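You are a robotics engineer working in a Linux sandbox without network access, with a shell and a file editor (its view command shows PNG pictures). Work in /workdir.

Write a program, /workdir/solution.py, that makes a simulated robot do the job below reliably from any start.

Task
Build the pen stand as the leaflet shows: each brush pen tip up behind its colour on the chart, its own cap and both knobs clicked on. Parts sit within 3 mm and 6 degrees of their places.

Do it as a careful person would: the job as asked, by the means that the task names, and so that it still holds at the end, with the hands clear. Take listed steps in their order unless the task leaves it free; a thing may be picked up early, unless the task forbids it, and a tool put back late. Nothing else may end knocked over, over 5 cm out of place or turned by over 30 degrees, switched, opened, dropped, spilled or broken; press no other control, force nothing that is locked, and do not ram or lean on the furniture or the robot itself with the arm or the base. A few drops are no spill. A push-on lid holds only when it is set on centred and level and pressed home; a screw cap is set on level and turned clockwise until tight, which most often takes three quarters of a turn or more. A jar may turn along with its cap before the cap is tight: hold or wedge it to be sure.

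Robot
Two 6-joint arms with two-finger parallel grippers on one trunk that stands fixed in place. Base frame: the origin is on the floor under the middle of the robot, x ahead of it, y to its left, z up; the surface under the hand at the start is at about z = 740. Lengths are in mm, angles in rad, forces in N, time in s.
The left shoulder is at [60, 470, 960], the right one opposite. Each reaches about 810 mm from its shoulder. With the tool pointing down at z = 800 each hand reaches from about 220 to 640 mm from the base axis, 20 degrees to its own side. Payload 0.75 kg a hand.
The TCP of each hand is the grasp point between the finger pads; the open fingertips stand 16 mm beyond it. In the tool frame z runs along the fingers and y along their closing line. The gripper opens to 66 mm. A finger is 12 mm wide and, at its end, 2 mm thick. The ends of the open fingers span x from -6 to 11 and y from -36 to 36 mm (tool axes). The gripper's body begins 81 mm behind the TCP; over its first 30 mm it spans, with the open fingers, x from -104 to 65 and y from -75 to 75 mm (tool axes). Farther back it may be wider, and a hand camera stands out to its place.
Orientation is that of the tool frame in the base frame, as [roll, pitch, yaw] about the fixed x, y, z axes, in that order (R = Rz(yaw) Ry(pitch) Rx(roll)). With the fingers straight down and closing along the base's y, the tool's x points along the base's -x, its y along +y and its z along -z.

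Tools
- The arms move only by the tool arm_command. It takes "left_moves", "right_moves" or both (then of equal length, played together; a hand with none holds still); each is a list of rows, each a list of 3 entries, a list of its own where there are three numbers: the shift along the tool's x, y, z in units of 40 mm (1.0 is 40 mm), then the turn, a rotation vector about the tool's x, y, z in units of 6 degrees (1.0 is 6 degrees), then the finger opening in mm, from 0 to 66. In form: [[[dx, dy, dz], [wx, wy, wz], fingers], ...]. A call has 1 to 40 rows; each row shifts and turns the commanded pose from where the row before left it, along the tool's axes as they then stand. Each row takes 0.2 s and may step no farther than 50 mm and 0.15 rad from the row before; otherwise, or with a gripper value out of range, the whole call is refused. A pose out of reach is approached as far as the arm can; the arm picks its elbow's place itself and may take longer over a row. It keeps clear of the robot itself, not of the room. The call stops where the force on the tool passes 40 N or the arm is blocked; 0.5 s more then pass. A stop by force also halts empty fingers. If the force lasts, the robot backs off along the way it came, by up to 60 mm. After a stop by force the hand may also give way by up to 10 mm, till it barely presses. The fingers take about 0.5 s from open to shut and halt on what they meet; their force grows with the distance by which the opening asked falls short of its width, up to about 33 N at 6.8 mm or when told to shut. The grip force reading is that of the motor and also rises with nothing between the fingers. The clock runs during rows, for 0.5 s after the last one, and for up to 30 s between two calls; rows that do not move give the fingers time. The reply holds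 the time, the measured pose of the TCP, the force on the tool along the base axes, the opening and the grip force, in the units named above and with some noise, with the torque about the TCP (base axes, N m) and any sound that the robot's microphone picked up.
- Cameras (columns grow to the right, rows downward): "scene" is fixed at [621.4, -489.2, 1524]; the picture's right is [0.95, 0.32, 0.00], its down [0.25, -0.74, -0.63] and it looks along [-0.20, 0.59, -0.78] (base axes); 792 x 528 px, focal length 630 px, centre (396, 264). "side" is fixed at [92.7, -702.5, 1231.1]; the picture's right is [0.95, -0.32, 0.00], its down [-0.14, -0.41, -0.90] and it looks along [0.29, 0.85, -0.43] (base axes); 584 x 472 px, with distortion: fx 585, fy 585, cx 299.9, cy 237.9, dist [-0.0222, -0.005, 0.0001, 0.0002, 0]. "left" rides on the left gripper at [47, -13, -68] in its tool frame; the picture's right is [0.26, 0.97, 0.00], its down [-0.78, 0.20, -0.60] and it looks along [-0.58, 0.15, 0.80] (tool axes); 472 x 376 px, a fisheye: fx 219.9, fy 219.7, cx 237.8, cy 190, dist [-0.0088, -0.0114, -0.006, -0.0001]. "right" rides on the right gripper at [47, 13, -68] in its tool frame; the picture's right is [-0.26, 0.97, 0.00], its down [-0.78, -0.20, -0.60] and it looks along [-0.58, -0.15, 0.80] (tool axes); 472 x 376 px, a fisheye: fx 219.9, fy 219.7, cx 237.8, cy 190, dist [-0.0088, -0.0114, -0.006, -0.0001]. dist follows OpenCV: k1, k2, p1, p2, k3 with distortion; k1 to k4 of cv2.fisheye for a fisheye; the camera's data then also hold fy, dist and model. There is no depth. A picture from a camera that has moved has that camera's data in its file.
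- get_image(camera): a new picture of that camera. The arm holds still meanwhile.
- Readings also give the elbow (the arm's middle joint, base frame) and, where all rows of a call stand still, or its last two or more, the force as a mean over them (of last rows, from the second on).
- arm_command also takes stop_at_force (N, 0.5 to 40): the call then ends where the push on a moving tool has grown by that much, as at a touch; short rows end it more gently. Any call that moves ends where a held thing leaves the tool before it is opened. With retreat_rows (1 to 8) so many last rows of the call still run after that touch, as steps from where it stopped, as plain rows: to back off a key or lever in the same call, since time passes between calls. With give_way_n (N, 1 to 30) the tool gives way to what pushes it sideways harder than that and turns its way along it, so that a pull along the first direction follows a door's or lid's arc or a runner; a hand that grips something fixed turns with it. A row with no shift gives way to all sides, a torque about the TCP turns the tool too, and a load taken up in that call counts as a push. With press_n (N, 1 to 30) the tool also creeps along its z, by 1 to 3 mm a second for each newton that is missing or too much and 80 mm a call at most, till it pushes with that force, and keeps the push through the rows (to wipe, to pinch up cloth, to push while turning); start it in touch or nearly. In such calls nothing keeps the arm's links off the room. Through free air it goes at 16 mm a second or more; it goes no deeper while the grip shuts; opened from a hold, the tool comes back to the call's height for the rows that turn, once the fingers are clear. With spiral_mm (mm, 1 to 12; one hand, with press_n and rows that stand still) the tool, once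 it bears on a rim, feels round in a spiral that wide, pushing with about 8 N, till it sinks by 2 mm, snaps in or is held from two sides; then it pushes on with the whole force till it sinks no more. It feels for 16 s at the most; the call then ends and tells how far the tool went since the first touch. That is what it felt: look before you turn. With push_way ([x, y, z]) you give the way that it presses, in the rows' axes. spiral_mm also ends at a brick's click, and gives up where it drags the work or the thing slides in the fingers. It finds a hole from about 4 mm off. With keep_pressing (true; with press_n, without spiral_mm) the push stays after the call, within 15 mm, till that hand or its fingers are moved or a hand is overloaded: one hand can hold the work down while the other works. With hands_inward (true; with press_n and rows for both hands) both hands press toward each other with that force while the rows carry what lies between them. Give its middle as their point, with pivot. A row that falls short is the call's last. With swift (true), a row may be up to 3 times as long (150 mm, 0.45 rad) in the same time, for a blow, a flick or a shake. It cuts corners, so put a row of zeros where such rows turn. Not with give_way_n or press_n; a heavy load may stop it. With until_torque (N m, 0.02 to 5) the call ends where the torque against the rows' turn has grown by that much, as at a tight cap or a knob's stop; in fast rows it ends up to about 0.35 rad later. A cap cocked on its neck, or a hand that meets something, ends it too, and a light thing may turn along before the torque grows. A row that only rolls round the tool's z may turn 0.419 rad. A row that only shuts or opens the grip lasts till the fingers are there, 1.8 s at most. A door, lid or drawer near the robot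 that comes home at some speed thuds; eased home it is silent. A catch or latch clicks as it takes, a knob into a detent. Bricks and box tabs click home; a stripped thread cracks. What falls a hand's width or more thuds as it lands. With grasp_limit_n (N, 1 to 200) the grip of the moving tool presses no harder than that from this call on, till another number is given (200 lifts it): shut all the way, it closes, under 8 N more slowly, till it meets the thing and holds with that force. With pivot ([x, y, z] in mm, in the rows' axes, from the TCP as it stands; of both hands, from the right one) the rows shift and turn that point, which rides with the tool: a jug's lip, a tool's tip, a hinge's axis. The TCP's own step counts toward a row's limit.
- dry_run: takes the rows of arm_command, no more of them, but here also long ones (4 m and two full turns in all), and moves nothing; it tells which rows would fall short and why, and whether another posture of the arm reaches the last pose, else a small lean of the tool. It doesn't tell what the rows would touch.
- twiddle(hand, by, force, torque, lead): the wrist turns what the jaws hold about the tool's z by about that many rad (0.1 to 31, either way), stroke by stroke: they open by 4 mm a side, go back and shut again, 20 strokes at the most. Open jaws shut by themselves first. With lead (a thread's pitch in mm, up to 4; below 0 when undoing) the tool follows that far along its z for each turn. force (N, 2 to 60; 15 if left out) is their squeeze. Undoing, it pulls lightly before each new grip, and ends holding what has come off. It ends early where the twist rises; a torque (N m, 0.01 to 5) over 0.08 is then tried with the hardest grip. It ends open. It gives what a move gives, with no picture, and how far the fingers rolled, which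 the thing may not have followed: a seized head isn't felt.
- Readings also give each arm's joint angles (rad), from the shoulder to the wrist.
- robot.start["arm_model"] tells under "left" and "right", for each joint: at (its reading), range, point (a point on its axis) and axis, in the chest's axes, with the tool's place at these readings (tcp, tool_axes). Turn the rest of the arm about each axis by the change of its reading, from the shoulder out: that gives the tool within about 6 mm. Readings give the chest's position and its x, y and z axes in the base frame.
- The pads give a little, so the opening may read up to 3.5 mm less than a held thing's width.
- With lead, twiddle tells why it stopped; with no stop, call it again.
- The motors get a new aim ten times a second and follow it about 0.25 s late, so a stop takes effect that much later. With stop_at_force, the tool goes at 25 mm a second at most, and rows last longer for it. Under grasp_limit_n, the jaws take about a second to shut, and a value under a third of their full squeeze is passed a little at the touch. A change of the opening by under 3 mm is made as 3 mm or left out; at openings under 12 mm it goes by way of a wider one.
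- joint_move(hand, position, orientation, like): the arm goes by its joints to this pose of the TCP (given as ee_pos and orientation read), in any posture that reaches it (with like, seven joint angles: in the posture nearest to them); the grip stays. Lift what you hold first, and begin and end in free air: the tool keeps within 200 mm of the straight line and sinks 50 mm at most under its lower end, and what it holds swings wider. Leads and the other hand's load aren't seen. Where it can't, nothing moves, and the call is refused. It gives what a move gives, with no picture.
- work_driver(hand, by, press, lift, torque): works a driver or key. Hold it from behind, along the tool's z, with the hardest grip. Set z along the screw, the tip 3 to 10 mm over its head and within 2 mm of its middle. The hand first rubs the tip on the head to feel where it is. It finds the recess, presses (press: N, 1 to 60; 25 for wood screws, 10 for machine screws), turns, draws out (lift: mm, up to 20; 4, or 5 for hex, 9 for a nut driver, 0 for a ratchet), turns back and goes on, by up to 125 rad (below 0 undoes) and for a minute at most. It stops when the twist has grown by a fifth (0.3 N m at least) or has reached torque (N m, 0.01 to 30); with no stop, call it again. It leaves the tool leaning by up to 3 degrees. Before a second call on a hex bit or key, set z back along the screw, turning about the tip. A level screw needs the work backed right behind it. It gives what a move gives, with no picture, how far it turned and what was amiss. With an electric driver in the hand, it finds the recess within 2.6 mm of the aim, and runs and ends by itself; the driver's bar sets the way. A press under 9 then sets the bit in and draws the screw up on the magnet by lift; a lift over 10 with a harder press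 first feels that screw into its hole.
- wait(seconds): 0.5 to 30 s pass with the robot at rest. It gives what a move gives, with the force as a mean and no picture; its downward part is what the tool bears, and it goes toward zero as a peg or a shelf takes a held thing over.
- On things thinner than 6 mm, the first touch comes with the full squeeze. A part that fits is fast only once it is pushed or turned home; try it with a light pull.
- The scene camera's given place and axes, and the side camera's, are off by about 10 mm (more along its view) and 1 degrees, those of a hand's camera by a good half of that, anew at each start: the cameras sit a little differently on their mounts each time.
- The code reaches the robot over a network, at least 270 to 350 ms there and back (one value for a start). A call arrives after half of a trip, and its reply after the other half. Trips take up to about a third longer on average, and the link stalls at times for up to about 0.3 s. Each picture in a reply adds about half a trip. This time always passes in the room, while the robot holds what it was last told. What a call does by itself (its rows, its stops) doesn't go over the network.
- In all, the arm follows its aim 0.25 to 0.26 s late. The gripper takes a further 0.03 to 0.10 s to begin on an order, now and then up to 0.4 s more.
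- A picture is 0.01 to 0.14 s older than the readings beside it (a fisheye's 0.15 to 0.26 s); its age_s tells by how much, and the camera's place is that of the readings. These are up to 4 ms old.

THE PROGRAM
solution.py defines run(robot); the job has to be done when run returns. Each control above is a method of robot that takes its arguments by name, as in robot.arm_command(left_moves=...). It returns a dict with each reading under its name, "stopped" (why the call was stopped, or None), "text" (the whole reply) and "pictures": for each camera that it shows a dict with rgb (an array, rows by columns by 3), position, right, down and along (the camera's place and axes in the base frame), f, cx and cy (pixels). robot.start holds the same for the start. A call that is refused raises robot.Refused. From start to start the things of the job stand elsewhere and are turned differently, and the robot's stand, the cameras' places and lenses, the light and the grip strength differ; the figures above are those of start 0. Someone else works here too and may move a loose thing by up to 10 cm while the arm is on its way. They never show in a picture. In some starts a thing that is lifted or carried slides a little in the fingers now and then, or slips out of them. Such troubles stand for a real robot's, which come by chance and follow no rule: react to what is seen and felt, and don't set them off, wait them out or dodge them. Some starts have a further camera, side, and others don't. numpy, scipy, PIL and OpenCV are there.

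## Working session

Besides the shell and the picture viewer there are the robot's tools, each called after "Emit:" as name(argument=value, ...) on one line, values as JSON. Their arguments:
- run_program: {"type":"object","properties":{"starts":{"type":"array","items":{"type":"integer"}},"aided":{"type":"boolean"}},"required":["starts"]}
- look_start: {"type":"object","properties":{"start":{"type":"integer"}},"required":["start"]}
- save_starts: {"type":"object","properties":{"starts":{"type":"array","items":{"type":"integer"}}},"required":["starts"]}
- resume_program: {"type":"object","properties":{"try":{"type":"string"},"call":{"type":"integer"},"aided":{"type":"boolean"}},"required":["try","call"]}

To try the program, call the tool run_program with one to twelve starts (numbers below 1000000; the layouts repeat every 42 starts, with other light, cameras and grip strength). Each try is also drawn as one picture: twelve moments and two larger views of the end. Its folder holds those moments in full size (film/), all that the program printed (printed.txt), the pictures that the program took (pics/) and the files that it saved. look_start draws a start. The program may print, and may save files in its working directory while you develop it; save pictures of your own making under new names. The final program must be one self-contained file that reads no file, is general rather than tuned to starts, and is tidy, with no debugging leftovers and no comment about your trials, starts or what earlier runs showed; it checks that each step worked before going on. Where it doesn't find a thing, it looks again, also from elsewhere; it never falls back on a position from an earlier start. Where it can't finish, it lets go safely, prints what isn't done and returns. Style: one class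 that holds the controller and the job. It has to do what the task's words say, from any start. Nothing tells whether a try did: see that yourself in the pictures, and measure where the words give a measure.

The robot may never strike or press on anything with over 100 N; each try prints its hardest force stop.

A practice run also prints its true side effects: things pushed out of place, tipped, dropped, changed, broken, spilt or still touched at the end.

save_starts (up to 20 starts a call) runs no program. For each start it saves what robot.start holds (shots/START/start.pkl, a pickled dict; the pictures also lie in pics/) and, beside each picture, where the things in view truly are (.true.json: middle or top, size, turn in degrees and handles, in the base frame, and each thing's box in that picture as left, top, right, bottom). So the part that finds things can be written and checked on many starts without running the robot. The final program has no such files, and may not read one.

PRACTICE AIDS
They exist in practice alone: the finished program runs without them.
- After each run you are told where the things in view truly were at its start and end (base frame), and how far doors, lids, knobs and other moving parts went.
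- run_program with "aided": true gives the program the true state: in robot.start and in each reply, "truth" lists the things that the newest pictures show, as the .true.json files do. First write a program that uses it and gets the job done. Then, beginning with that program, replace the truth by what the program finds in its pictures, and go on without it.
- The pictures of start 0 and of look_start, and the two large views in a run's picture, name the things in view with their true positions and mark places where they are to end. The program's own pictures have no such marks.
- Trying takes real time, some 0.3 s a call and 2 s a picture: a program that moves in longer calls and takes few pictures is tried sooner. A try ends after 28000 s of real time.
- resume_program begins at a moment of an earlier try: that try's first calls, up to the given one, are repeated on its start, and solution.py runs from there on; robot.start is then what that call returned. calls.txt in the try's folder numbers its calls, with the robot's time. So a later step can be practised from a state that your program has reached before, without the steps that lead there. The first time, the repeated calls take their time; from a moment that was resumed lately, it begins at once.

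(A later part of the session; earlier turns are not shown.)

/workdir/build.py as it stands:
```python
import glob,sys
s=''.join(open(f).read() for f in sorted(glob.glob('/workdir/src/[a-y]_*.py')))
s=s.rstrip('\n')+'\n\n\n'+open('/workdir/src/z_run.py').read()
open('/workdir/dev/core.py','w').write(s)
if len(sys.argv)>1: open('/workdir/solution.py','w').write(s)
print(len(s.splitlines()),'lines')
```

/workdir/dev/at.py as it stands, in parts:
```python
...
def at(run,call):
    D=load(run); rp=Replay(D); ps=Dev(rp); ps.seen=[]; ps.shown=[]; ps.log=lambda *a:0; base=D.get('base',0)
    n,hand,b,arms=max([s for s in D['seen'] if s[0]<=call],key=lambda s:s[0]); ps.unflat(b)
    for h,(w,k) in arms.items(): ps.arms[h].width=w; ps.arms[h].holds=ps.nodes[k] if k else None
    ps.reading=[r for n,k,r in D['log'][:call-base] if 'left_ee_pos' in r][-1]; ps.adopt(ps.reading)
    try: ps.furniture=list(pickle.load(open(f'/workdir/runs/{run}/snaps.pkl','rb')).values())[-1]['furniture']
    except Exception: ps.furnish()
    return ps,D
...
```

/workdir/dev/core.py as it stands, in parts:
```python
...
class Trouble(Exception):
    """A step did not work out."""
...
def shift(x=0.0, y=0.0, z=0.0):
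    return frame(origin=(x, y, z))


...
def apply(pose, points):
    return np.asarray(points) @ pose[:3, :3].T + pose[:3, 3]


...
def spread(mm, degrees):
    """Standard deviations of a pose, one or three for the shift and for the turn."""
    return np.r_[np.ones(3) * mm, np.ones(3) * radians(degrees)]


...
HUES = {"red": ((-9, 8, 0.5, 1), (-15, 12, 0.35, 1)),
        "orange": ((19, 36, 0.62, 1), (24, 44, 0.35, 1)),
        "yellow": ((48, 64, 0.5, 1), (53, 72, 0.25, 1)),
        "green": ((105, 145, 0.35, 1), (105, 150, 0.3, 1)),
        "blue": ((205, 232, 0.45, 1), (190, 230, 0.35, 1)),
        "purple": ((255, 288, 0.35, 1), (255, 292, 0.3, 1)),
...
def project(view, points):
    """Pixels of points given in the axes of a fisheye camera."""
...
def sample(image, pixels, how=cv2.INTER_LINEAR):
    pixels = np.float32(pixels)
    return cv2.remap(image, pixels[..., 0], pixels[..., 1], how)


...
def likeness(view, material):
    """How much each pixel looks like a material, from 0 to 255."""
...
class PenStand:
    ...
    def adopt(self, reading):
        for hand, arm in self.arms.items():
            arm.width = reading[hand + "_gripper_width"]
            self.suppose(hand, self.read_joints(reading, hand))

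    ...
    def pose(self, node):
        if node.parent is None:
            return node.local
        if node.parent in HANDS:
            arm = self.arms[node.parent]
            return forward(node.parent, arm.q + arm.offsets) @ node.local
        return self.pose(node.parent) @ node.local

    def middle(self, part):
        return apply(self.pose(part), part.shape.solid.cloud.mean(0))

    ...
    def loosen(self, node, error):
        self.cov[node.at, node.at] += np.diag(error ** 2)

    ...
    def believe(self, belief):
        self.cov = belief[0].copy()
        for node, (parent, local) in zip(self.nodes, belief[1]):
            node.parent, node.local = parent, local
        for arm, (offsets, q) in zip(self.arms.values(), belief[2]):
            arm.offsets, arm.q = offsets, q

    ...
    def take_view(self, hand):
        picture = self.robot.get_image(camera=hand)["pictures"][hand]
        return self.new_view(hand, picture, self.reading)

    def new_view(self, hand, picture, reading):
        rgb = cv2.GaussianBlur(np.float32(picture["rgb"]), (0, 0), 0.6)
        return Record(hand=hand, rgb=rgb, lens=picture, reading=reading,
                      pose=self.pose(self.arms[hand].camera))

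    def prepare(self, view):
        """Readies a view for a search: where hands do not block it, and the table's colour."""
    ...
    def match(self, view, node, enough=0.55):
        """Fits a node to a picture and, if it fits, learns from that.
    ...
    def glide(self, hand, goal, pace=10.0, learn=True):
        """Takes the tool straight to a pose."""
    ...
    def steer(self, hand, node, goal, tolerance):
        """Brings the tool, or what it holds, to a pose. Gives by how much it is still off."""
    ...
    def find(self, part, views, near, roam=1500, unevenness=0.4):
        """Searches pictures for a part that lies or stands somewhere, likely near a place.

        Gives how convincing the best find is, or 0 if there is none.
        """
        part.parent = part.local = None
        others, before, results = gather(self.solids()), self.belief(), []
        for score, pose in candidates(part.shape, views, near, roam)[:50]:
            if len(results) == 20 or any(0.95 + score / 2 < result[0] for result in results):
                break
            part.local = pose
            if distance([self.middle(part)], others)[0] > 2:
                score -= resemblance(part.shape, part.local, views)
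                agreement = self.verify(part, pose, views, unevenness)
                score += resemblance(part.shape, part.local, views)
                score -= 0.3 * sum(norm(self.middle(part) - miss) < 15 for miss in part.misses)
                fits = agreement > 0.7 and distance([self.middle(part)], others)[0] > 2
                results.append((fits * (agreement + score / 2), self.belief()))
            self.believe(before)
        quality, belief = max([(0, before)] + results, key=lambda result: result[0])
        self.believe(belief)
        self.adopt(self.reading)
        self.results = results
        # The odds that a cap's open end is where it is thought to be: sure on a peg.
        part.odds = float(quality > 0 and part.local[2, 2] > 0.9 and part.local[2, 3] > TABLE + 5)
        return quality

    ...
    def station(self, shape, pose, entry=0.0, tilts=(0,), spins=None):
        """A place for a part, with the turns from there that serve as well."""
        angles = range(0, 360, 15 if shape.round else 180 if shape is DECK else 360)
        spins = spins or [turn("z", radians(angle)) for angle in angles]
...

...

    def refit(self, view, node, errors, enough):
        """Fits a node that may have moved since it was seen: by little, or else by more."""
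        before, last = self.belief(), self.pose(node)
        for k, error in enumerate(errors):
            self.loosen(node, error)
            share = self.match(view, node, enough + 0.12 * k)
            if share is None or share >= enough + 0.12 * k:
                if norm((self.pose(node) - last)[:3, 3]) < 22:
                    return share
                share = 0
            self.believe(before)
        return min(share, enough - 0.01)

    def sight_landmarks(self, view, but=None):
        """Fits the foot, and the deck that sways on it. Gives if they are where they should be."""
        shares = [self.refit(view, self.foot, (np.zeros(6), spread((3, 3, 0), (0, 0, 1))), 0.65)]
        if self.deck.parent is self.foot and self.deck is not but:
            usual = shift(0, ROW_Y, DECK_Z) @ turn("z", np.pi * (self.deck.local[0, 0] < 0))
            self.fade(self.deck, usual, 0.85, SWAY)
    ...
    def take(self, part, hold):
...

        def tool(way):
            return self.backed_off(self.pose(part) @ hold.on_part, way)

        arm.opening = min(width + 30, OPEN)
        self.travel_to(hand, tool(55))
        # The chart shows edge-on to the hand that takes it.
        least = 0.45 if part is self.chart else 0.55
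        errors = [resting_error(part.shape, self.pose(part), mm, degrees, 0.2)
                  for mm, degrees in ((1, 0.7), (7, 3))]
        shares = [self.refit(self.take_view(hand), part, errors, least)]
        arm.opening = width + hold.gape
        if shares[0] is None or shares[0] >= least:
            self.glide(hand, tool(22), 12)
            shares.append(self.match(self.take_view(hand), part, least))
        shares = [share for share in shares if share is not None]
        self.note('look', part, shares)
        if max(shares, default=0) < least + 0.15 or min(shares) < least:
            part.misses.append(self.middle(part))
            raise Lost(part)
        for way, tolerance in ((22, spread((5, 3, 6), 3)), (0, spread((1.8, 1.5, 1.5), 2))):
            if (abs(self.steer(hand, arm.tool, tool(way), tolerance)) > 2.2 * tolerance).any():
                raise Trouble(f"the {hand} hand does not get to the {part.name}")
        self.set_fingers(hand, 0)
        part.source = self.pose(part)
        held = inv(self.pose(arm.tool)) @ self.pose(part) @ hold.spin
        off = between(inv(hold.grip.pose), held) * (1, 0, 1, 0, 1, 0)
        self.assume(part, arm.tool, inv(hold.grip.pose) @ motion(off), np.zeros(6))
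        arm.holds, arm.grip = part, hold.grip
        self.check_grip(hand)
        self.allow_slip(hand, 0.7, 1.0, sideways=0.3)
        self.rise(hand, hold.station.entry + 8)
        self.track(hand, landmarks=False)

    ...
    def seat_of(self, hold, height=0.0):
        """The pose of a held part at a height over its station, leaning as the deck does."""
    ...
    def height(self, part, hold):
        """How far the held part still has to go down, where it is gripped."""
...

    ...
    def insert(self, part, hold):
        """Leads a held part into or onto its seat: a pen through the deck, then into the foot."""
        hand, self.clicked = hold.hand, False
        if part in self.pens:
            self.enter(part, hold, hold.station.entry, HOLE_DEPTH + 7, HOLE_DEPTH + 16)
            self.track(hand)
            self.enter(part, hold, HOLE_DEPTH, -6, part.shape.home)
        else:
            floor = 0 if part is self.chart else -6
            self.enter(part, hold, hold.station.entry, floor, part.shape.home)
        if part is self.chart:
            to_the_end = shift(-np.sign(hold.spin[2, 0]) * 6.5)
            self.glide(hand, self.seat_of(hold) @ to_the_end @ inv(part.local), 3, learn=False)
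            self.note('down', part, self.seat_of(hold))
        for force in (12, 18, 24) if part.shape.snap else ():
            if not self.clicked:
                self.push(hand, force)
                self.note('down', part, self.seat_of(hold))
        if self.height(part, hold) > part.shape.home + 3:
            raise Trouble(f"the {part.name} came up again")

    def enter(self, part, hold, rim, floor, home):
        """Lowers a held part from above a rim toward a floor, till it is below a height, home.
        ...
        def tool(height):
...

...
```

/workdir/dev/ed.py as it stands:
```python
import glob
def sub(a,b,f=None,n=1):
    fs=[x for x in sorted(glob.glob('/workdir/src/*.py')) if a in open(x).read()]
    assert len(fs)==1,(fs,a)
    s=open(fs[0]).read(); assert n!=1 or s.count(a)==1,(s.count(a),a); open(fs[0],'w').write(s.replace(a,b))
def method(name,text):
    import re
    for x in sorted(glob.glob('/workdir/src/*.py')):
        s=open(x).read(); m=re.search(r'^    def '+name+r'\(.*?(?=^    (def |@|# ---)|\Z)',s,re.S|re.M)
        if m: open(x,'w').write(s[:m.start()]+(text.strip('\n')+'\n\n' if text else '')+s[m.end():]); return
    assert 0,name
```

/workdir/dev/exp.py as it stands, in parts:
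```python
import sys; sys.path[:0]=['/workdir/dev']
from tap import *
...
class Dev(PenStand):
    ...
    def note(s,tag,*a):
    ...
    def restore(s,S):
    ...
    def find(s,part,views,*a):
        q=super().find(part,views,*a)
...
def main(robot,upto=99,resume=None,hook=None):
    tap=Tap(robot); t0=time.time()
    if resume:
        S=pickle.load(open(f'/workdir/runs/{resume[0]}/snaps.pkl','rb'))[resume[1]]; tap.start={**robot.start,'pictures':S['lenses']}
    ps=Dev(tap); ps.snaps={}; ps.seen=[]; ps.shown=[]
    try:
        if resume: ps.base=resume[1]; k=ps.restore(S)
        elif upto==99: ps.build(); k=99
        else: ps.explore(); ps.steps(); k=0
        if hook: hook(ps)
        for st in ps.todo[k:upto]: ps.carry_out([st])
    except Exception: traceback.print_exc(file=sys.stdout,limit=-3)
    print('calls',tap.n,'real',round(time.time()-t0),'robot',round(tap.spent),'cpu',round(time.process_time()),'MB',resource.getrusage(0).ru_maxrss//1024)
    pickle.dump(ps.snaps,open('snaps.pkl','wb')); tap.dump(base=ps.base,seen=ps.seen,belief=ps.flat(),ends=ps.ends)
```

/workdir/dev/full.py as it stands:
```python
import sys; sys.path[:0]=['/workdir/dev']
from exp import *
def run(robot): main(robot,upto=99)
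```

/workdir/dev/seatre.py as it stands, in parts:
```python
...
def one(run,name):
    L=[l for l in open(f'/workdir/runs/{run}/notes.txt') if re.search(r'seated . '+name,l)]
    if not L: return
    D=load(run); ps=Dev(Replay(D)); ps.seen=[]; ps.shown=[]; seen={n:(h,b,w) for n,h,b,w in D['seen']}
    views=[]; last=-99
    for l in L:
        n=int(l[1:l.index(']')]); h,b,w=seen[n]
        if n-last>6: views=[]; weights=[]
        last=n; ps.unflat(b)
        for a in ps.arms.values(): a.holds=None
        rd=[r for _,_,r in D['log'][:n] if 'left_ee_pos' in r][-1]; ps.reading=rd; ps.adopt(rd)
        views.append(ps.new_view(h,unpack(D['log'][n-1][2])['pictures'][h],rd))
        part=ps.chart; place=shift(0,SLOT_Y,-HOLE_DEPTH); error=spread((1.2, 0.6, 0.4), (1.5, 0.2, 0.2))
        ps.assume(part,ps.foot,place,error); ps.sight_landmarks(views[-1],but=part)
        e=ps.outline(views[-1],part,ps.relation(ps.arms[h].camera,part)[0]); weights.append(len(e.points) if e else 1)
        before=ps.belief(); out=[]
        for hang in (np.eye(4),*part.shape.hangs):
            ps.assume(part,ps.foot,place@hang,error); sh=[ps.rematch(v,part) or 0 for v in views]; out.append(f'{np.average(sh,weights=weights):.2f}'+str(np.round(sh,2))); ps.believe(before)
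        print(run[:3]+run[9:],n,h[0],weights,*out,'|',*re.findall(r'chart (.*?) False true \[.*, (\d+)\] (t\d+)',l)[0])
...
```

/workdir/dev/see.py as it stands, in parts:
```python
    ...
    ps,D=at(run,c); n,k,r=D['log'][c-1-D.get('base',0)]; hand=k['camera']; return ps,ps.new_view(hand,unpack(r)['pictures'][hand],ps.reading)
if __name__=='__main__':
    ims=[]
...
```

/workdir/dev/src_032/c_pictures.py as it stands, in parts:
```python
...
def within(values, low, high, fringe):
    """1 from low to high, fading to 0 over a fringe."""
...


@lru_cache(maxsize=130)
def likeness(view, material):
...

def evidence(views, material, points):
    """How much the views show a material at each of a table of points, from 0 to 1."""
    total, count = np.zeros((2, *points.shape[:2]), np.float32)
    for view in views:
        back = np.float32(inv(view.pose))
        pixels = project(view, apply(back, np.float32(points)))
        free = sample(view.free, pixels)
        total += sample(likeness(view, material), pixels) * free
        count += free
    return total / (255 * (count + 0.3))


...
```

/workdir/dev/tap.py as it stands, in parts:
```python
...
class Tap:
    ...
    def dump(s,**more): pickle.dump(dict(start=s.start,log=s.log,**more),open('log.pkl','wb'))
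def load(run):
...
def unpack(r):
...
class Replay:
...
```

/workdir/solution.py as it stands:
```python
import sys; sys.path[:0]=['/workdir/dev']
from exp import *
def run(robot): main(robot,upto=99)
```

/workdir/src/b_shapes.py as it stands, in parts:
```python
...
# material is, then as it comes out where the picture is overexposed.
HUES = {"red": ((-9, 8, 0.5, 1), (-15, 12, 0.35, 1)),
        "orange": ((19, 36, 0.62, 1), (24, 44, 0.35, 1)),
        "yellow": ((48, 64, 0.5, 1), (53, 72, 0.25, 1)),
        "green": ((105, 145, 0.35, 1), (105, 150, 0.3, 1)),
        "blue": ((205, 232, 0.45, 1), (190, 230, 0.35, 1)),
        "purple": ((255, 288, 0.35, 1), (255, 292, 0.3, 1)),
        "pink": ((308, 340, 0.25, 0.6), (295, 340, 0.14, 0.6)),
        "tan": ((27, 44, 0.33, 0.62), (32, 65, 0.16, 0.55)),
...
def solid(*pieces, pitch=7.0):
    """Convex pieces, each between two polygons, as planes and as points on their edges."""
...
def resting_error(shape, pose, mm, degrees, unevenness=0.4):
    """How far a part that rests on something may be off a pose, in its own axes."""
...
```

```bash
cd /workdir; cat > /tmp/col.py <<'E'
import sys,glob; sys.path[:0]=['/workdir/dev']
from exp import *
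out={}
for path in sorted(glob.glob('runs/03[0-4]_start*/snaps.pkl')):
    run=path.split('/')[1]
    try: D=load(run); S=pickle.load(open(path,'rb'))
    except Exception: continue
    if D.get('base') or not S: continue
    ps=Dev(Replay(D)); ps.seen=[]; ps.shown=[]; ps.log=lambda *a:0; first=min(S); ps.restore(S[first])
    cs=[c for c,(n,k,r) in enumerate(D['log'][:first],1) if n=='get_image'][-9:]
    for c in cs:
        ps.reading=[r for n,k,r in D['log'][:c] if 'left_ee_pos' in r][-1]; ps.adopt(ps.reading)
        n,k,r=D['log'][c-1]; hand=k['camera']; v=ps.prepare(ps.new_view(hand,unpack(r)['pictures'][hand],ps.reading))
        for cap in ps.caps:
            if cap.local is None or cap.local[2,2]<.9 or cap.local[2,3]<745: continue
            for tag,pt in ((cap.name[:-4],(0,0,36)),)+((('rack',(14,17,0)),) if cap.name[0] in'gb' else ()):
                P=apply(inv(v.pose)@cap.local,np.float32([[pt]])); px=project(v,P)
                if sample(v.free,px)[0,0]>.9 and norm(P)<300 and (v.pose[2,3]-786)/norm(P)>.6:
                    raw=sample(v.rgb,px)[0,0]; r_,g,b=rgb=raw/v.cast; val=rgb.max()
                    out.setdefault(tag,[]).append((np.degrees(np.arctan2(.866*(g-b),r_-(g+b)/2)),(val-rgb.min())/(val+15),(raw/v.white).max(),sample(likeness(v,'orange' if tag=='rack' else tag),px)[0,0]/255))
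pickle.dump(out,open('/tmp/col.pkl','wb'))
im=np.full((500,1500,3),255,np.uint8)
for t,x in out.items():
    x=np.array(x); print(t,len(x),'hue',np.percentile(x[:,0],[3,20,50,80,97]).round(),'sat',np.percentile(x[:,1],[3,20,50,80,97]).round(2),'val',np.percentile(x[:,2],[3,50]).round(2),'like',np.percentile(x[:,3],[10,30,50,90]).round(2))
    for h,s,v,_ in x: cv2.circle(im,(int((h+70)*10),int(500-500*s)),3,[int(.85*c) for c in PAINT.get(t,(0,0,0))[::-1]],-1 if v>.9 else 1)
for h in range(-70,80,10): cv2.putText(im,str(h),((h+70)*10,495),0,.4,(0,0,0))
for s in range(1,10): cv2.putText(im,str(s/10),(0,500-50*s),0,.4,(0,0,0))
cv2.imwrite('v/a.png',im)
E
python3 /tmp/col.py
```

```text
green 63 hue [117. 122. 125. 133. 147.] sat [0.3  0.43 0.49 0.53 0.56] val [0.82 0.96] like [1. 1. 1. 1.]
rack 137 hue [-76.   9.  15.  20.  32.] sat [0.06 0.15 0.25 0.32 0.41] val [0.34 0.56] like [0. 0. 0. 0.]
pink 94 hue [-156. -140. -109.  -66.  -38.] sat [0.07 0.14 0.18 0.26 0.37] val [0.95 1.  ] like [0.  0.  0.  0.8]
red 58 hue [-27.  -8.  -2.   1.   2.] sat [0.08 0.36 0.44 0.56 0.66] val [0.92 0.99] like [0.19 0.8  0.8  1.  ]
blue 72 hue [-157. -149. -145. -141. -140.] sat [0.35 0.54 0.65 0.67 0.69] val [0.77 1.  ] like [1. 1. 1. 1.]
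purple 99 hue [-111. -101.  -89.  -81.  -78.] sat [0.36 0.43 0.47 0.52 0.55] val [0.88 0.97] like [0.28 1.   1.   1.  ]
yellow 53 hue [-166.   55.   62.   93.  122.] sat [0.04 0.22 0.31 0.43 0.83] val [0.96 1.  ] like [0.  0.  0.8 1. ]
orange 44 hue [-168.   43.   55.   82.  171.] sat [0.08 0.16 0.22 0.32 0.5 ] val [0.94 1.  ] like [0.   0.   0.   0.79]
```

View /workdir/v/a.png

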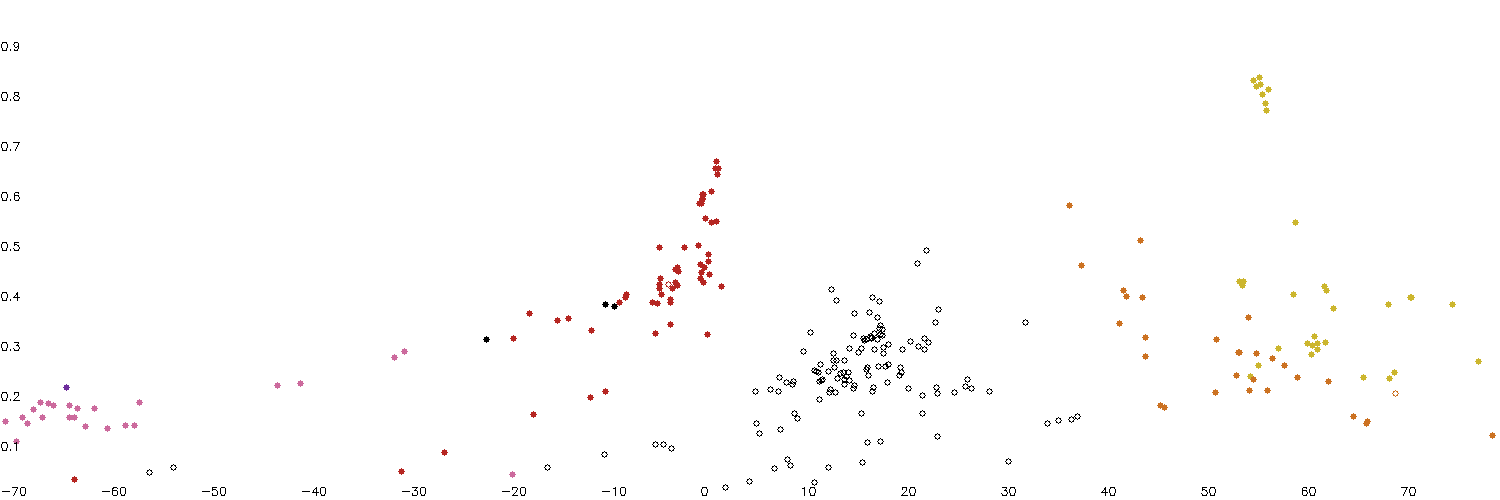

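```bash
cd /workdir; sed -i 's|r_,g,b=rgb=raw/v.cast|r_,g,b=rgb=255*raw/v.white|; s|03\[0-4\]_start|0[23][0-9]_start|' /tmp/col.py; sed -i 's|    first=min(S)|XX|; s|first=min(S); ps.restore(S\[first\])|first=min(S)\n    try: ps.restore(S[first])\n    except Exception: continue|' /tmp/col.py; python3 /tmp/col.py
```

```text
green 80 hue [110. 116. 120. 123. 127.] sat [0.29 0.43 0.48 0.51 0.59] val [0.82 0.96] like [1. 1. 1. 1.]
rack 174 hue [ 4. 16. 19. 22. 28.] sat [0.23 0.27 0.31 0.38 0.52] val [0.34 0.56] like [0. 0. 0. 0.]
pink 118 hue [-147.  -68.  -60.  -45.  -37.] sat [0.   0.03 0.1  0.16 0.25] val [0.95 1.  ] like [0.  0.  0.  0.8]
yellow 70 hue [ 55.  60.  61.  64. 109.] sat [0.02 0.19 0.36 0.47 0.84] val [0.96 1.  ] like [0.  0.  0.8 1. ]
purple 123 hue [-91. -85. -81. -75. -61.] sat [0.26 0.39 0.45 0.49 0.52] val [0.89 0.96] like [0.29 1.   1.   1.  ]
red 74 hue [-1.  0.  1.  3.  9.] sat [0.22 0.42 0.48 0.59 0.68] val [0.92 0.99] like [0.08 0.8  0.8  1.  ]
blue 91 hue [-162. -152. -147. -142. -139.] sat [0.18 0.44 0.56 0.66 0.68] val [0.76 1.  ] like [1. 1. 1. 1.]
orange 55 hue [39. 45. 52. 60. 64.] sat [0.04 0.17 0.27 0.39 0.57] val [0.93 1.  ] like [0.  0.  0.  0.8]
```

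View /workdir/v/a.png

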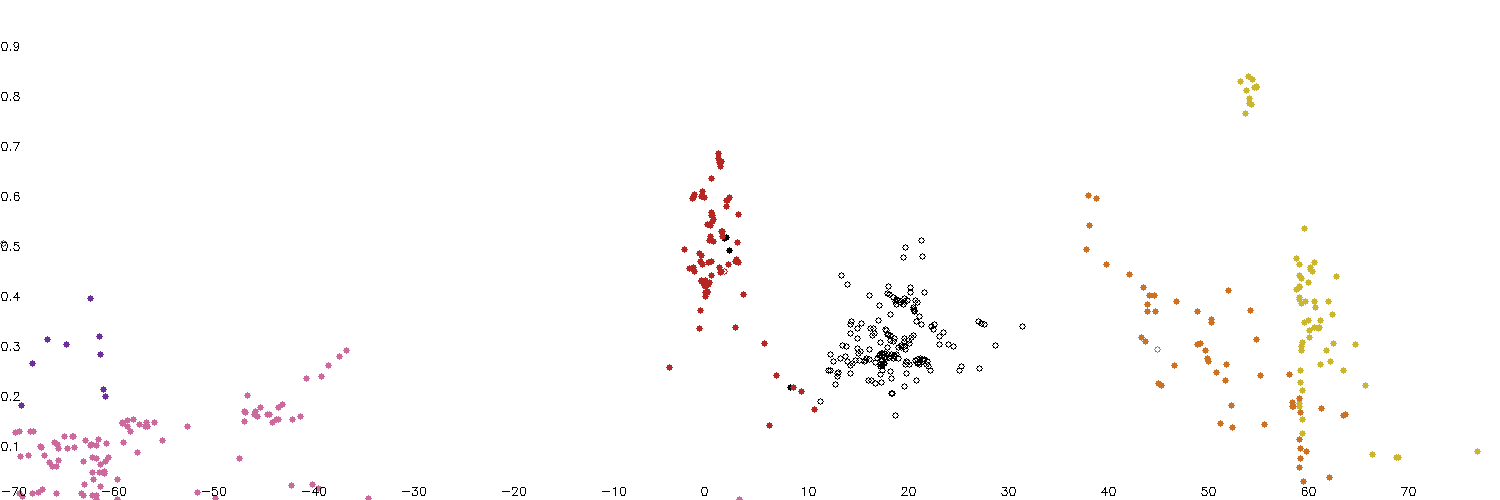

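```bash
cd /workdir; python3 - <<'E'
import sys; sys.path.insert(0,'dev')
from ed import *
s=open('src/c_pictures.py').read()
a=s.index('@lru_cache(maxsize=130)'); b=s.index('def evidence')
s=s[:a]+'''def in_hue(rgb, low, high, palest, fullest):
    """How well each pixel lies in a range of hue and saturation, from 0 to 1."""
    red, green, blue = rgb = np.moveaxis(rgb, 2, 0)
    hue = np.degrees(np.arctan2(0.866 * (green - blue), red - (green + blue) / 2))
    saturation = np.ptp(rgb, axis=0) / (rgb.max(0) + 15)
    return (within((hue - low + 90) % 360 - 90, 0, high - low, 7)
            * within(saturation, palest, fullest, 0.1))


@lru_cache(maxsize=130)
def likeness(view, material):
    """How much each pixel looks like a material, from 0 to 255."""
    rgb, exposed = view.rgb / view.cast, view.rgb / view.white
    value = rgb.max(2)
    if material == "cream":
        like = np.minimum(rgb[..., :2].mean(2) / np.percentile(value, 95), 1)
    elif material == "black":
        like = within(value / view.brightness, 0, 0.55, 0.25) * in_hue(rgb, 0, 999, 0, 0.15)
    else:
        plain, burnt = HUES[material]
        pale = 0.8 * within(exposed.max(2), 0.95, 9, 0.25)
        like = np.maximum(in_hue(rgb, *plain), pale * in_hue(255 * exposed, *burnt))
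    return np.uint8(255 * like)


'''+s[b:]
s=s.replace('''        like = within(value / view.brightness, 0, 0.55, 0.25) * in_hue(rgb, 0, 999, 0, 0.15)
''','''        grey = within(np.ptp(rgb, axis=2) / (value + 15), 0, 0.15, 0.1)
        like = within(value / view.brightness, 0, 0.55, 0.25) * grey
''')
open('src/c_pictures.py','w').write(s)
sub('(-15, 12, 0.35, 1)','(-10, 8, 0.32, 1)')
sub('(24, 44, 0.35, 1)','(36, 52, 0.24, 1)')
sub('(53, 72, 0.25, 1)','(58, 70, 0.25, 1)')
sub('(105, 150, 0.3, 1)','(105, 140, 0.3, 1)')
sub('(255, 292, 0.3, 1)','(258, 295, 0.3, 1)')
sub('(295, 340, 0.14, 0.6)','(293, 335, 0.14, 0.6)')
sub('norm(self.middle(part) - miss) < 15','norm(self.middle(part) - miss) < 7')
method('refit','''
    def refit(self, view, node, errors, enough):
        """Fits a node that may have moved since it was seen: by little, or else by more."""
        before, last, fits = self.belief(), self.pose(node), []
        for k, error in enumerate(errors):
            self.loosen(node, error)
            share, unlikely = self.match(view, node, enough + 0.1 * k), 0.1 * k
            if share is None:
                return None
            if share >= enough + unlikely and norm((self.pose(node) - last)[:3, 3]) < 22:
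                fits.append((share - unlikely, share, self.belief()))
            self.believe(before)
            if fits and fits[-1][1] > 0.85:
                break
        _, share, belief = max(fits, key=lambda fit: fit[0], default=(0, 0, before))
        self.believe(belief)
        return share
''')
sub('''        errors = [resting_error(part.shape, self.pose(part), mm, degrees, 0.2)
                  for mm, degrees in ((1, 0.7), (7, 3))]
''','''        errors = [resting_error(part.shape, self.pose(part), *sizes)
                  for sizes in ((1, 0.7, 0.2), (7, 3, 0.2), (7, 3, 6))]
''')
sub('''        for way, tolerance in ((22, spread((5, 3, 6), 3)), (0, spread((1.8, 1.5, 1.5), 2))):
            if (abs(self.steer(hand, arm.tool, tool(way), tolerance)) > 2.2 * tolerance).any():
                raise Trouble(f"the {hand} hand does not get to the {part.name}")
''','''        for way, tolerance in ((22, spread((5, 3, 6), 3)), (0, spread((1.8, 1.5, 1.5), 2))):
            off = self.steer(hand, arm.tool, tool(way), tolerance)
            self.note('off', way, np.r_[off[:3], np.degrees(off[3:])])
            if (abs(off) > np.maximum(2.2 * tolerance, spread((0, 0.4 * hold.gape, 0), 0))).any():
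                raise Trouble(f"the {hand} hand does not get to the {part.name}")
''')
sub('''        if part is self.chart:
            to_the_end = shift(-np.sign(hold.spin[2, 0]) * 6.5)
            self.glide(hand, self.seat_of(hold) @ to_the_end @ inv(part.local), 3, learn=False)
            self.note('down', part, self.seat_of(hold))
''','''        if part is self.chart:  # it is drawn along the slot to the end, and must stay in
            level = min(self.height(part, hold) - 1, 0)
            hold.spin = hold.spin @ shift(-np.sign(hold.spin[2, 0]) * 6.5)
            self.glide(hand, self.seat_of(hold, level) @ inv(part.local), 3, learn=False)
            self.note('down', part, self.seat_of(hold))
            if self.height(part, hold) > 2:
                self.enter(part, hold, hold.station.entry, 0, part.shape.home)
''')
E
python3 build.py; sed -n 1,12p dev/findtest.py | head -3; grep -n "def setup" -r dev/*.py
```

```text
2135 lines
import sys; sys.path[:0]=['/workdir/dev']
from ft import *
from multiprocessing import Pool
```

```bash
cd /workdir; python3 - <<'E'
import sys; sys.path.insert(0,'dev')
from ed import *
method('refit','''
    def refit(self, view, node, errors, enough):
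        """Fits a node that may have moved since it was seen: by little, or else by more."""
        before, last, fits = self.belief(), self.pose(node), []
        for k, error in enumerate(errors):
            self.loosen(node, error)
            share, unlikely = self.match(view, node, enough + 0.1 * k), 0.1 * k
            if share is None:
                return None
            if share < enough + unlikely:
                fits.append((share - 1, min(share, enough - 0.01), before))
            elif norm((self.pose(node) - last)[:3, 3]) < 22:
                fits.append((share - unlikely, share, self.belief()))
            self.believe(before)
            if fits and fits[-1][1] > 0.85:
                break
        _, share, belief = max(fits, key=lambda fit: fit[0], default=(0, 0, before))
        self.believe(belief)
        return share
''')
E
python3 build.py; cat > dev/findtest.py <<'E'
import sys; sys.path[:0]=['/workdir/dev']
from exp import *
from multiprocessing import Pool
def mid(p,T): c=p.shape.solid.cloud; return apply(T,(c.max(0)+c.min(0))/2)
def one(run):
    D=load(run); S=pickle.load(open(f'runs/{run}/snaps.pkl','rb')); t=time.time()
    ps=Dev(Replay(D)); ps.seen=[]; ps.shown=[]; ps.log=lambda *a:0; first=min(S); ps.restore(S[first]); ps.todo=[]; views=[]
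    for c,(n,k,r) in enumerate(D['log'][:first],1):
        if 'left_ee_pos' in r: ps.reading=r
        if n=='get_image':
            ps.adopt(ps.reading); hand=k['camera']; views.append(ps.prepare(ps.new_view(hand,unpack(r)['pictures'][hand],ps.reading)))
    views=views[:12]+views[20:26]; out=[]; was={p:p.local for p in ps.parts}
    near=np.median([c.local[:2,3] for c in ps.caps if c.local is not None],0)
    for p in ps.caps: p.local=None
    for p in [*ps.pens[1:3],*ps.caps]:
        q=ps.find(p,views,near if p in ps.caps else was[p][:2,3],700); k=ps.nodes.index(p); R=sorted(ps.results,key=lambda r:-r[0]); tag=p.name[:2]+p.name[-3]
        if not q: out.append(f'{tag} MISSING'); continue
        c=mid(p,p.local); e=norm(c-mid(p,was[p])) if was[p] is not None else 99
        riv=[r for r in R if norm(mid(p,r[1][1][k][1])-c)>5]; m=q-riv[0][0] if riv else 9
        if e>4 or m<.15 or q<1: out.append(f"{tag} {q:.2f} m{m:.2f}"+(f"@{norm(mid(p,riv[0][1][1][k][1])-c):.0f}" if riv else '')+(f" DIFF{e:.0f} z{c[2]:.0f} up{p.local[2,2]:.0f}" if e>4 else ''))
    return f"{run} {time.time()-t:.0f}s "+' | '.join(out)
if __name__=='__main__':
    with Pool(2) as P:
        for s in P.imap(one,sys.argv[1:]): print(s,flush=True)
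E
time python3 dev/findtest.py $(ls runs | grep '^03[34]')
```

```text
2137 lines
033_start1 11s 
033_start13 11s orc 1.24 m0.06@9 DIFF10 z768 up1 | pic 1.18 m0.03@9 DIFF9 z768 up1
033_start19 11s rec 1.23 m0.13@10 | orc 1.21 m0.06@10 DIFF10 z768 up1 | grc 1.27 m9.00 DIFF9 z768 up1 | pic 1.20 m0.11@9
033_start2 10s pic 1.22 m0.05@10
033_start3 13s rec 1.25 m0.14@10 | orc 1.20 m0.05@10 | pic 1.19 m0.06@10
033_start4 10s orc 1.27 m0.01@10
033_start7 10s orc 1.18 m0.06@10
033_start9 10s orc 1.20 m0.09@10
034_start10 12s orc 1.16 m0.31@10 DIFF10 z768 up1 | pic 1.14 m0.07@10
034_start12 15s orc 1.11 m0.03@10 DIFF10 z768 up1 | pic 0.99 m0.03@10
034_start16 13s orc 1.12 m0.17@9 DIFF10 z768 up1 | pic 1.06 m0.13@10
034_start19 12s orc 1.20 m0.05@10 DIFF10 z768 up1 | pic 1.20 m0.09@9
034_start23 12s orc 1.18 m0.13@11 | pic 1.17 m0.02@10
034_start30 13s yep 1.21 m0.10@26 | grc 1.30 m0.04@8 DIFF8 z749 up0 | pic 1.10 m0.05@10
034_start8 11s orc 1.27 m0.15@11 | pic 1.26 m0.04@10 DIFF10 z768 up1
034_start9 11s orc 1.20 m0.06@11
real	1m36.932s
user	3m6.010s
sys	0m0.786s
```

```bash
cd /workdir; grep -n "rests" src/*.py | cut -c1-170; grep -n "SURE =" -B2 -A2 src/*.py
```

```text
src/b_shapes.py:215:    rests=[shift(z=24)], rack=None)
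src/b_shapes.py:223:    rests=[shift(z=12), shift()], stopovers=[], entry=19.5, rims=[19.5], home=3, snap=False, pecks=1,
src/b_shapes.py:233:    rests=[shift(z=5)], stopovers=[], entry=6, rims=[6], home=3, snap=False, pecks=1,
src/b_shapes.py:244:    rests=[shift(), shift(z=9) @ LYING], entry=12, rims=[12], home=0.5, snap=False,
src/b_shapes.py:256:    rests=[shift(z=16), shift(), shift(z=9.5) @ LYING], entry=12, rims=[11], home=6,
src/b_shapes.py:265:    rests=[shift(z=18.5) @ LYING, shift(z=7) @ LYING], entry=62, rims=[62, 14], home=3,
src/b_shapes.py:275:    rests=[shift(z=10), shift(), shift(z=18.5) @ LYING, shift(z=8.5) @ LYING], entry=25,
src/b_shapes.py:332:    """How far a part that rests on something may be off a pose, in its own axes."""
src/c_pictures.py:209:    for rest in shape.rests:
src/c_pictures.py:225:        best = best + 0.1 * (rest is shape.rests[0]) - unlikely
src/f_find.py:96:        """Fits a part that rests near a pose to the nearest pictures. Gives how well they agree."""
src/g_plan.py:103:    def free_places(self, shape, rests, scene):
src/g_plan.py:109:        for rest in rests:
src/g_plan.py:114:            for _ in range(2 if len(rests) > 1 else 3):
src/d_filter.py-7-MODEL_ERROR = spread(0.06, 0.05)
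src/d_filter.py-8-
src/d_filter.py:9:SURE = 0.95  # the quality of a find that needs no further search
src/d_filter.py-10-
src/d_filter.py-11-
```

```bash
cd /workdir; python3 - <<'E'
import sys; sys.path.insert(0,'dev')
from ed import *
sub('''        best = best + 0.1 * (rest is shape.rests[0]) - unlikely
''','''        best = best + (0.1 if rest is shape.rests[0] else -0.15 * upright) - unlikely
''')
E
python3 build.py; cp dev/full.py solution.py; cp -r src dev/src_038; cat dev/sum.sh
```

```text
2137 lines
#!/bin/bash
for d in /workdir/runs/$1_*; do echo "== $(basename $d) done $(grep -c '=== done' $d/notes.txt) felt $(grep -c felt $d/notes.txt) push $(grep -c '] push' $d/notes.txt)"; grep -E "TROU|found| find|odds|TEXT" $d/notes.txt | grep -v -E "heard: (snap|click)'\]|first touch" | cut -c1-${2:-130} | head -${3:-14}; done
```

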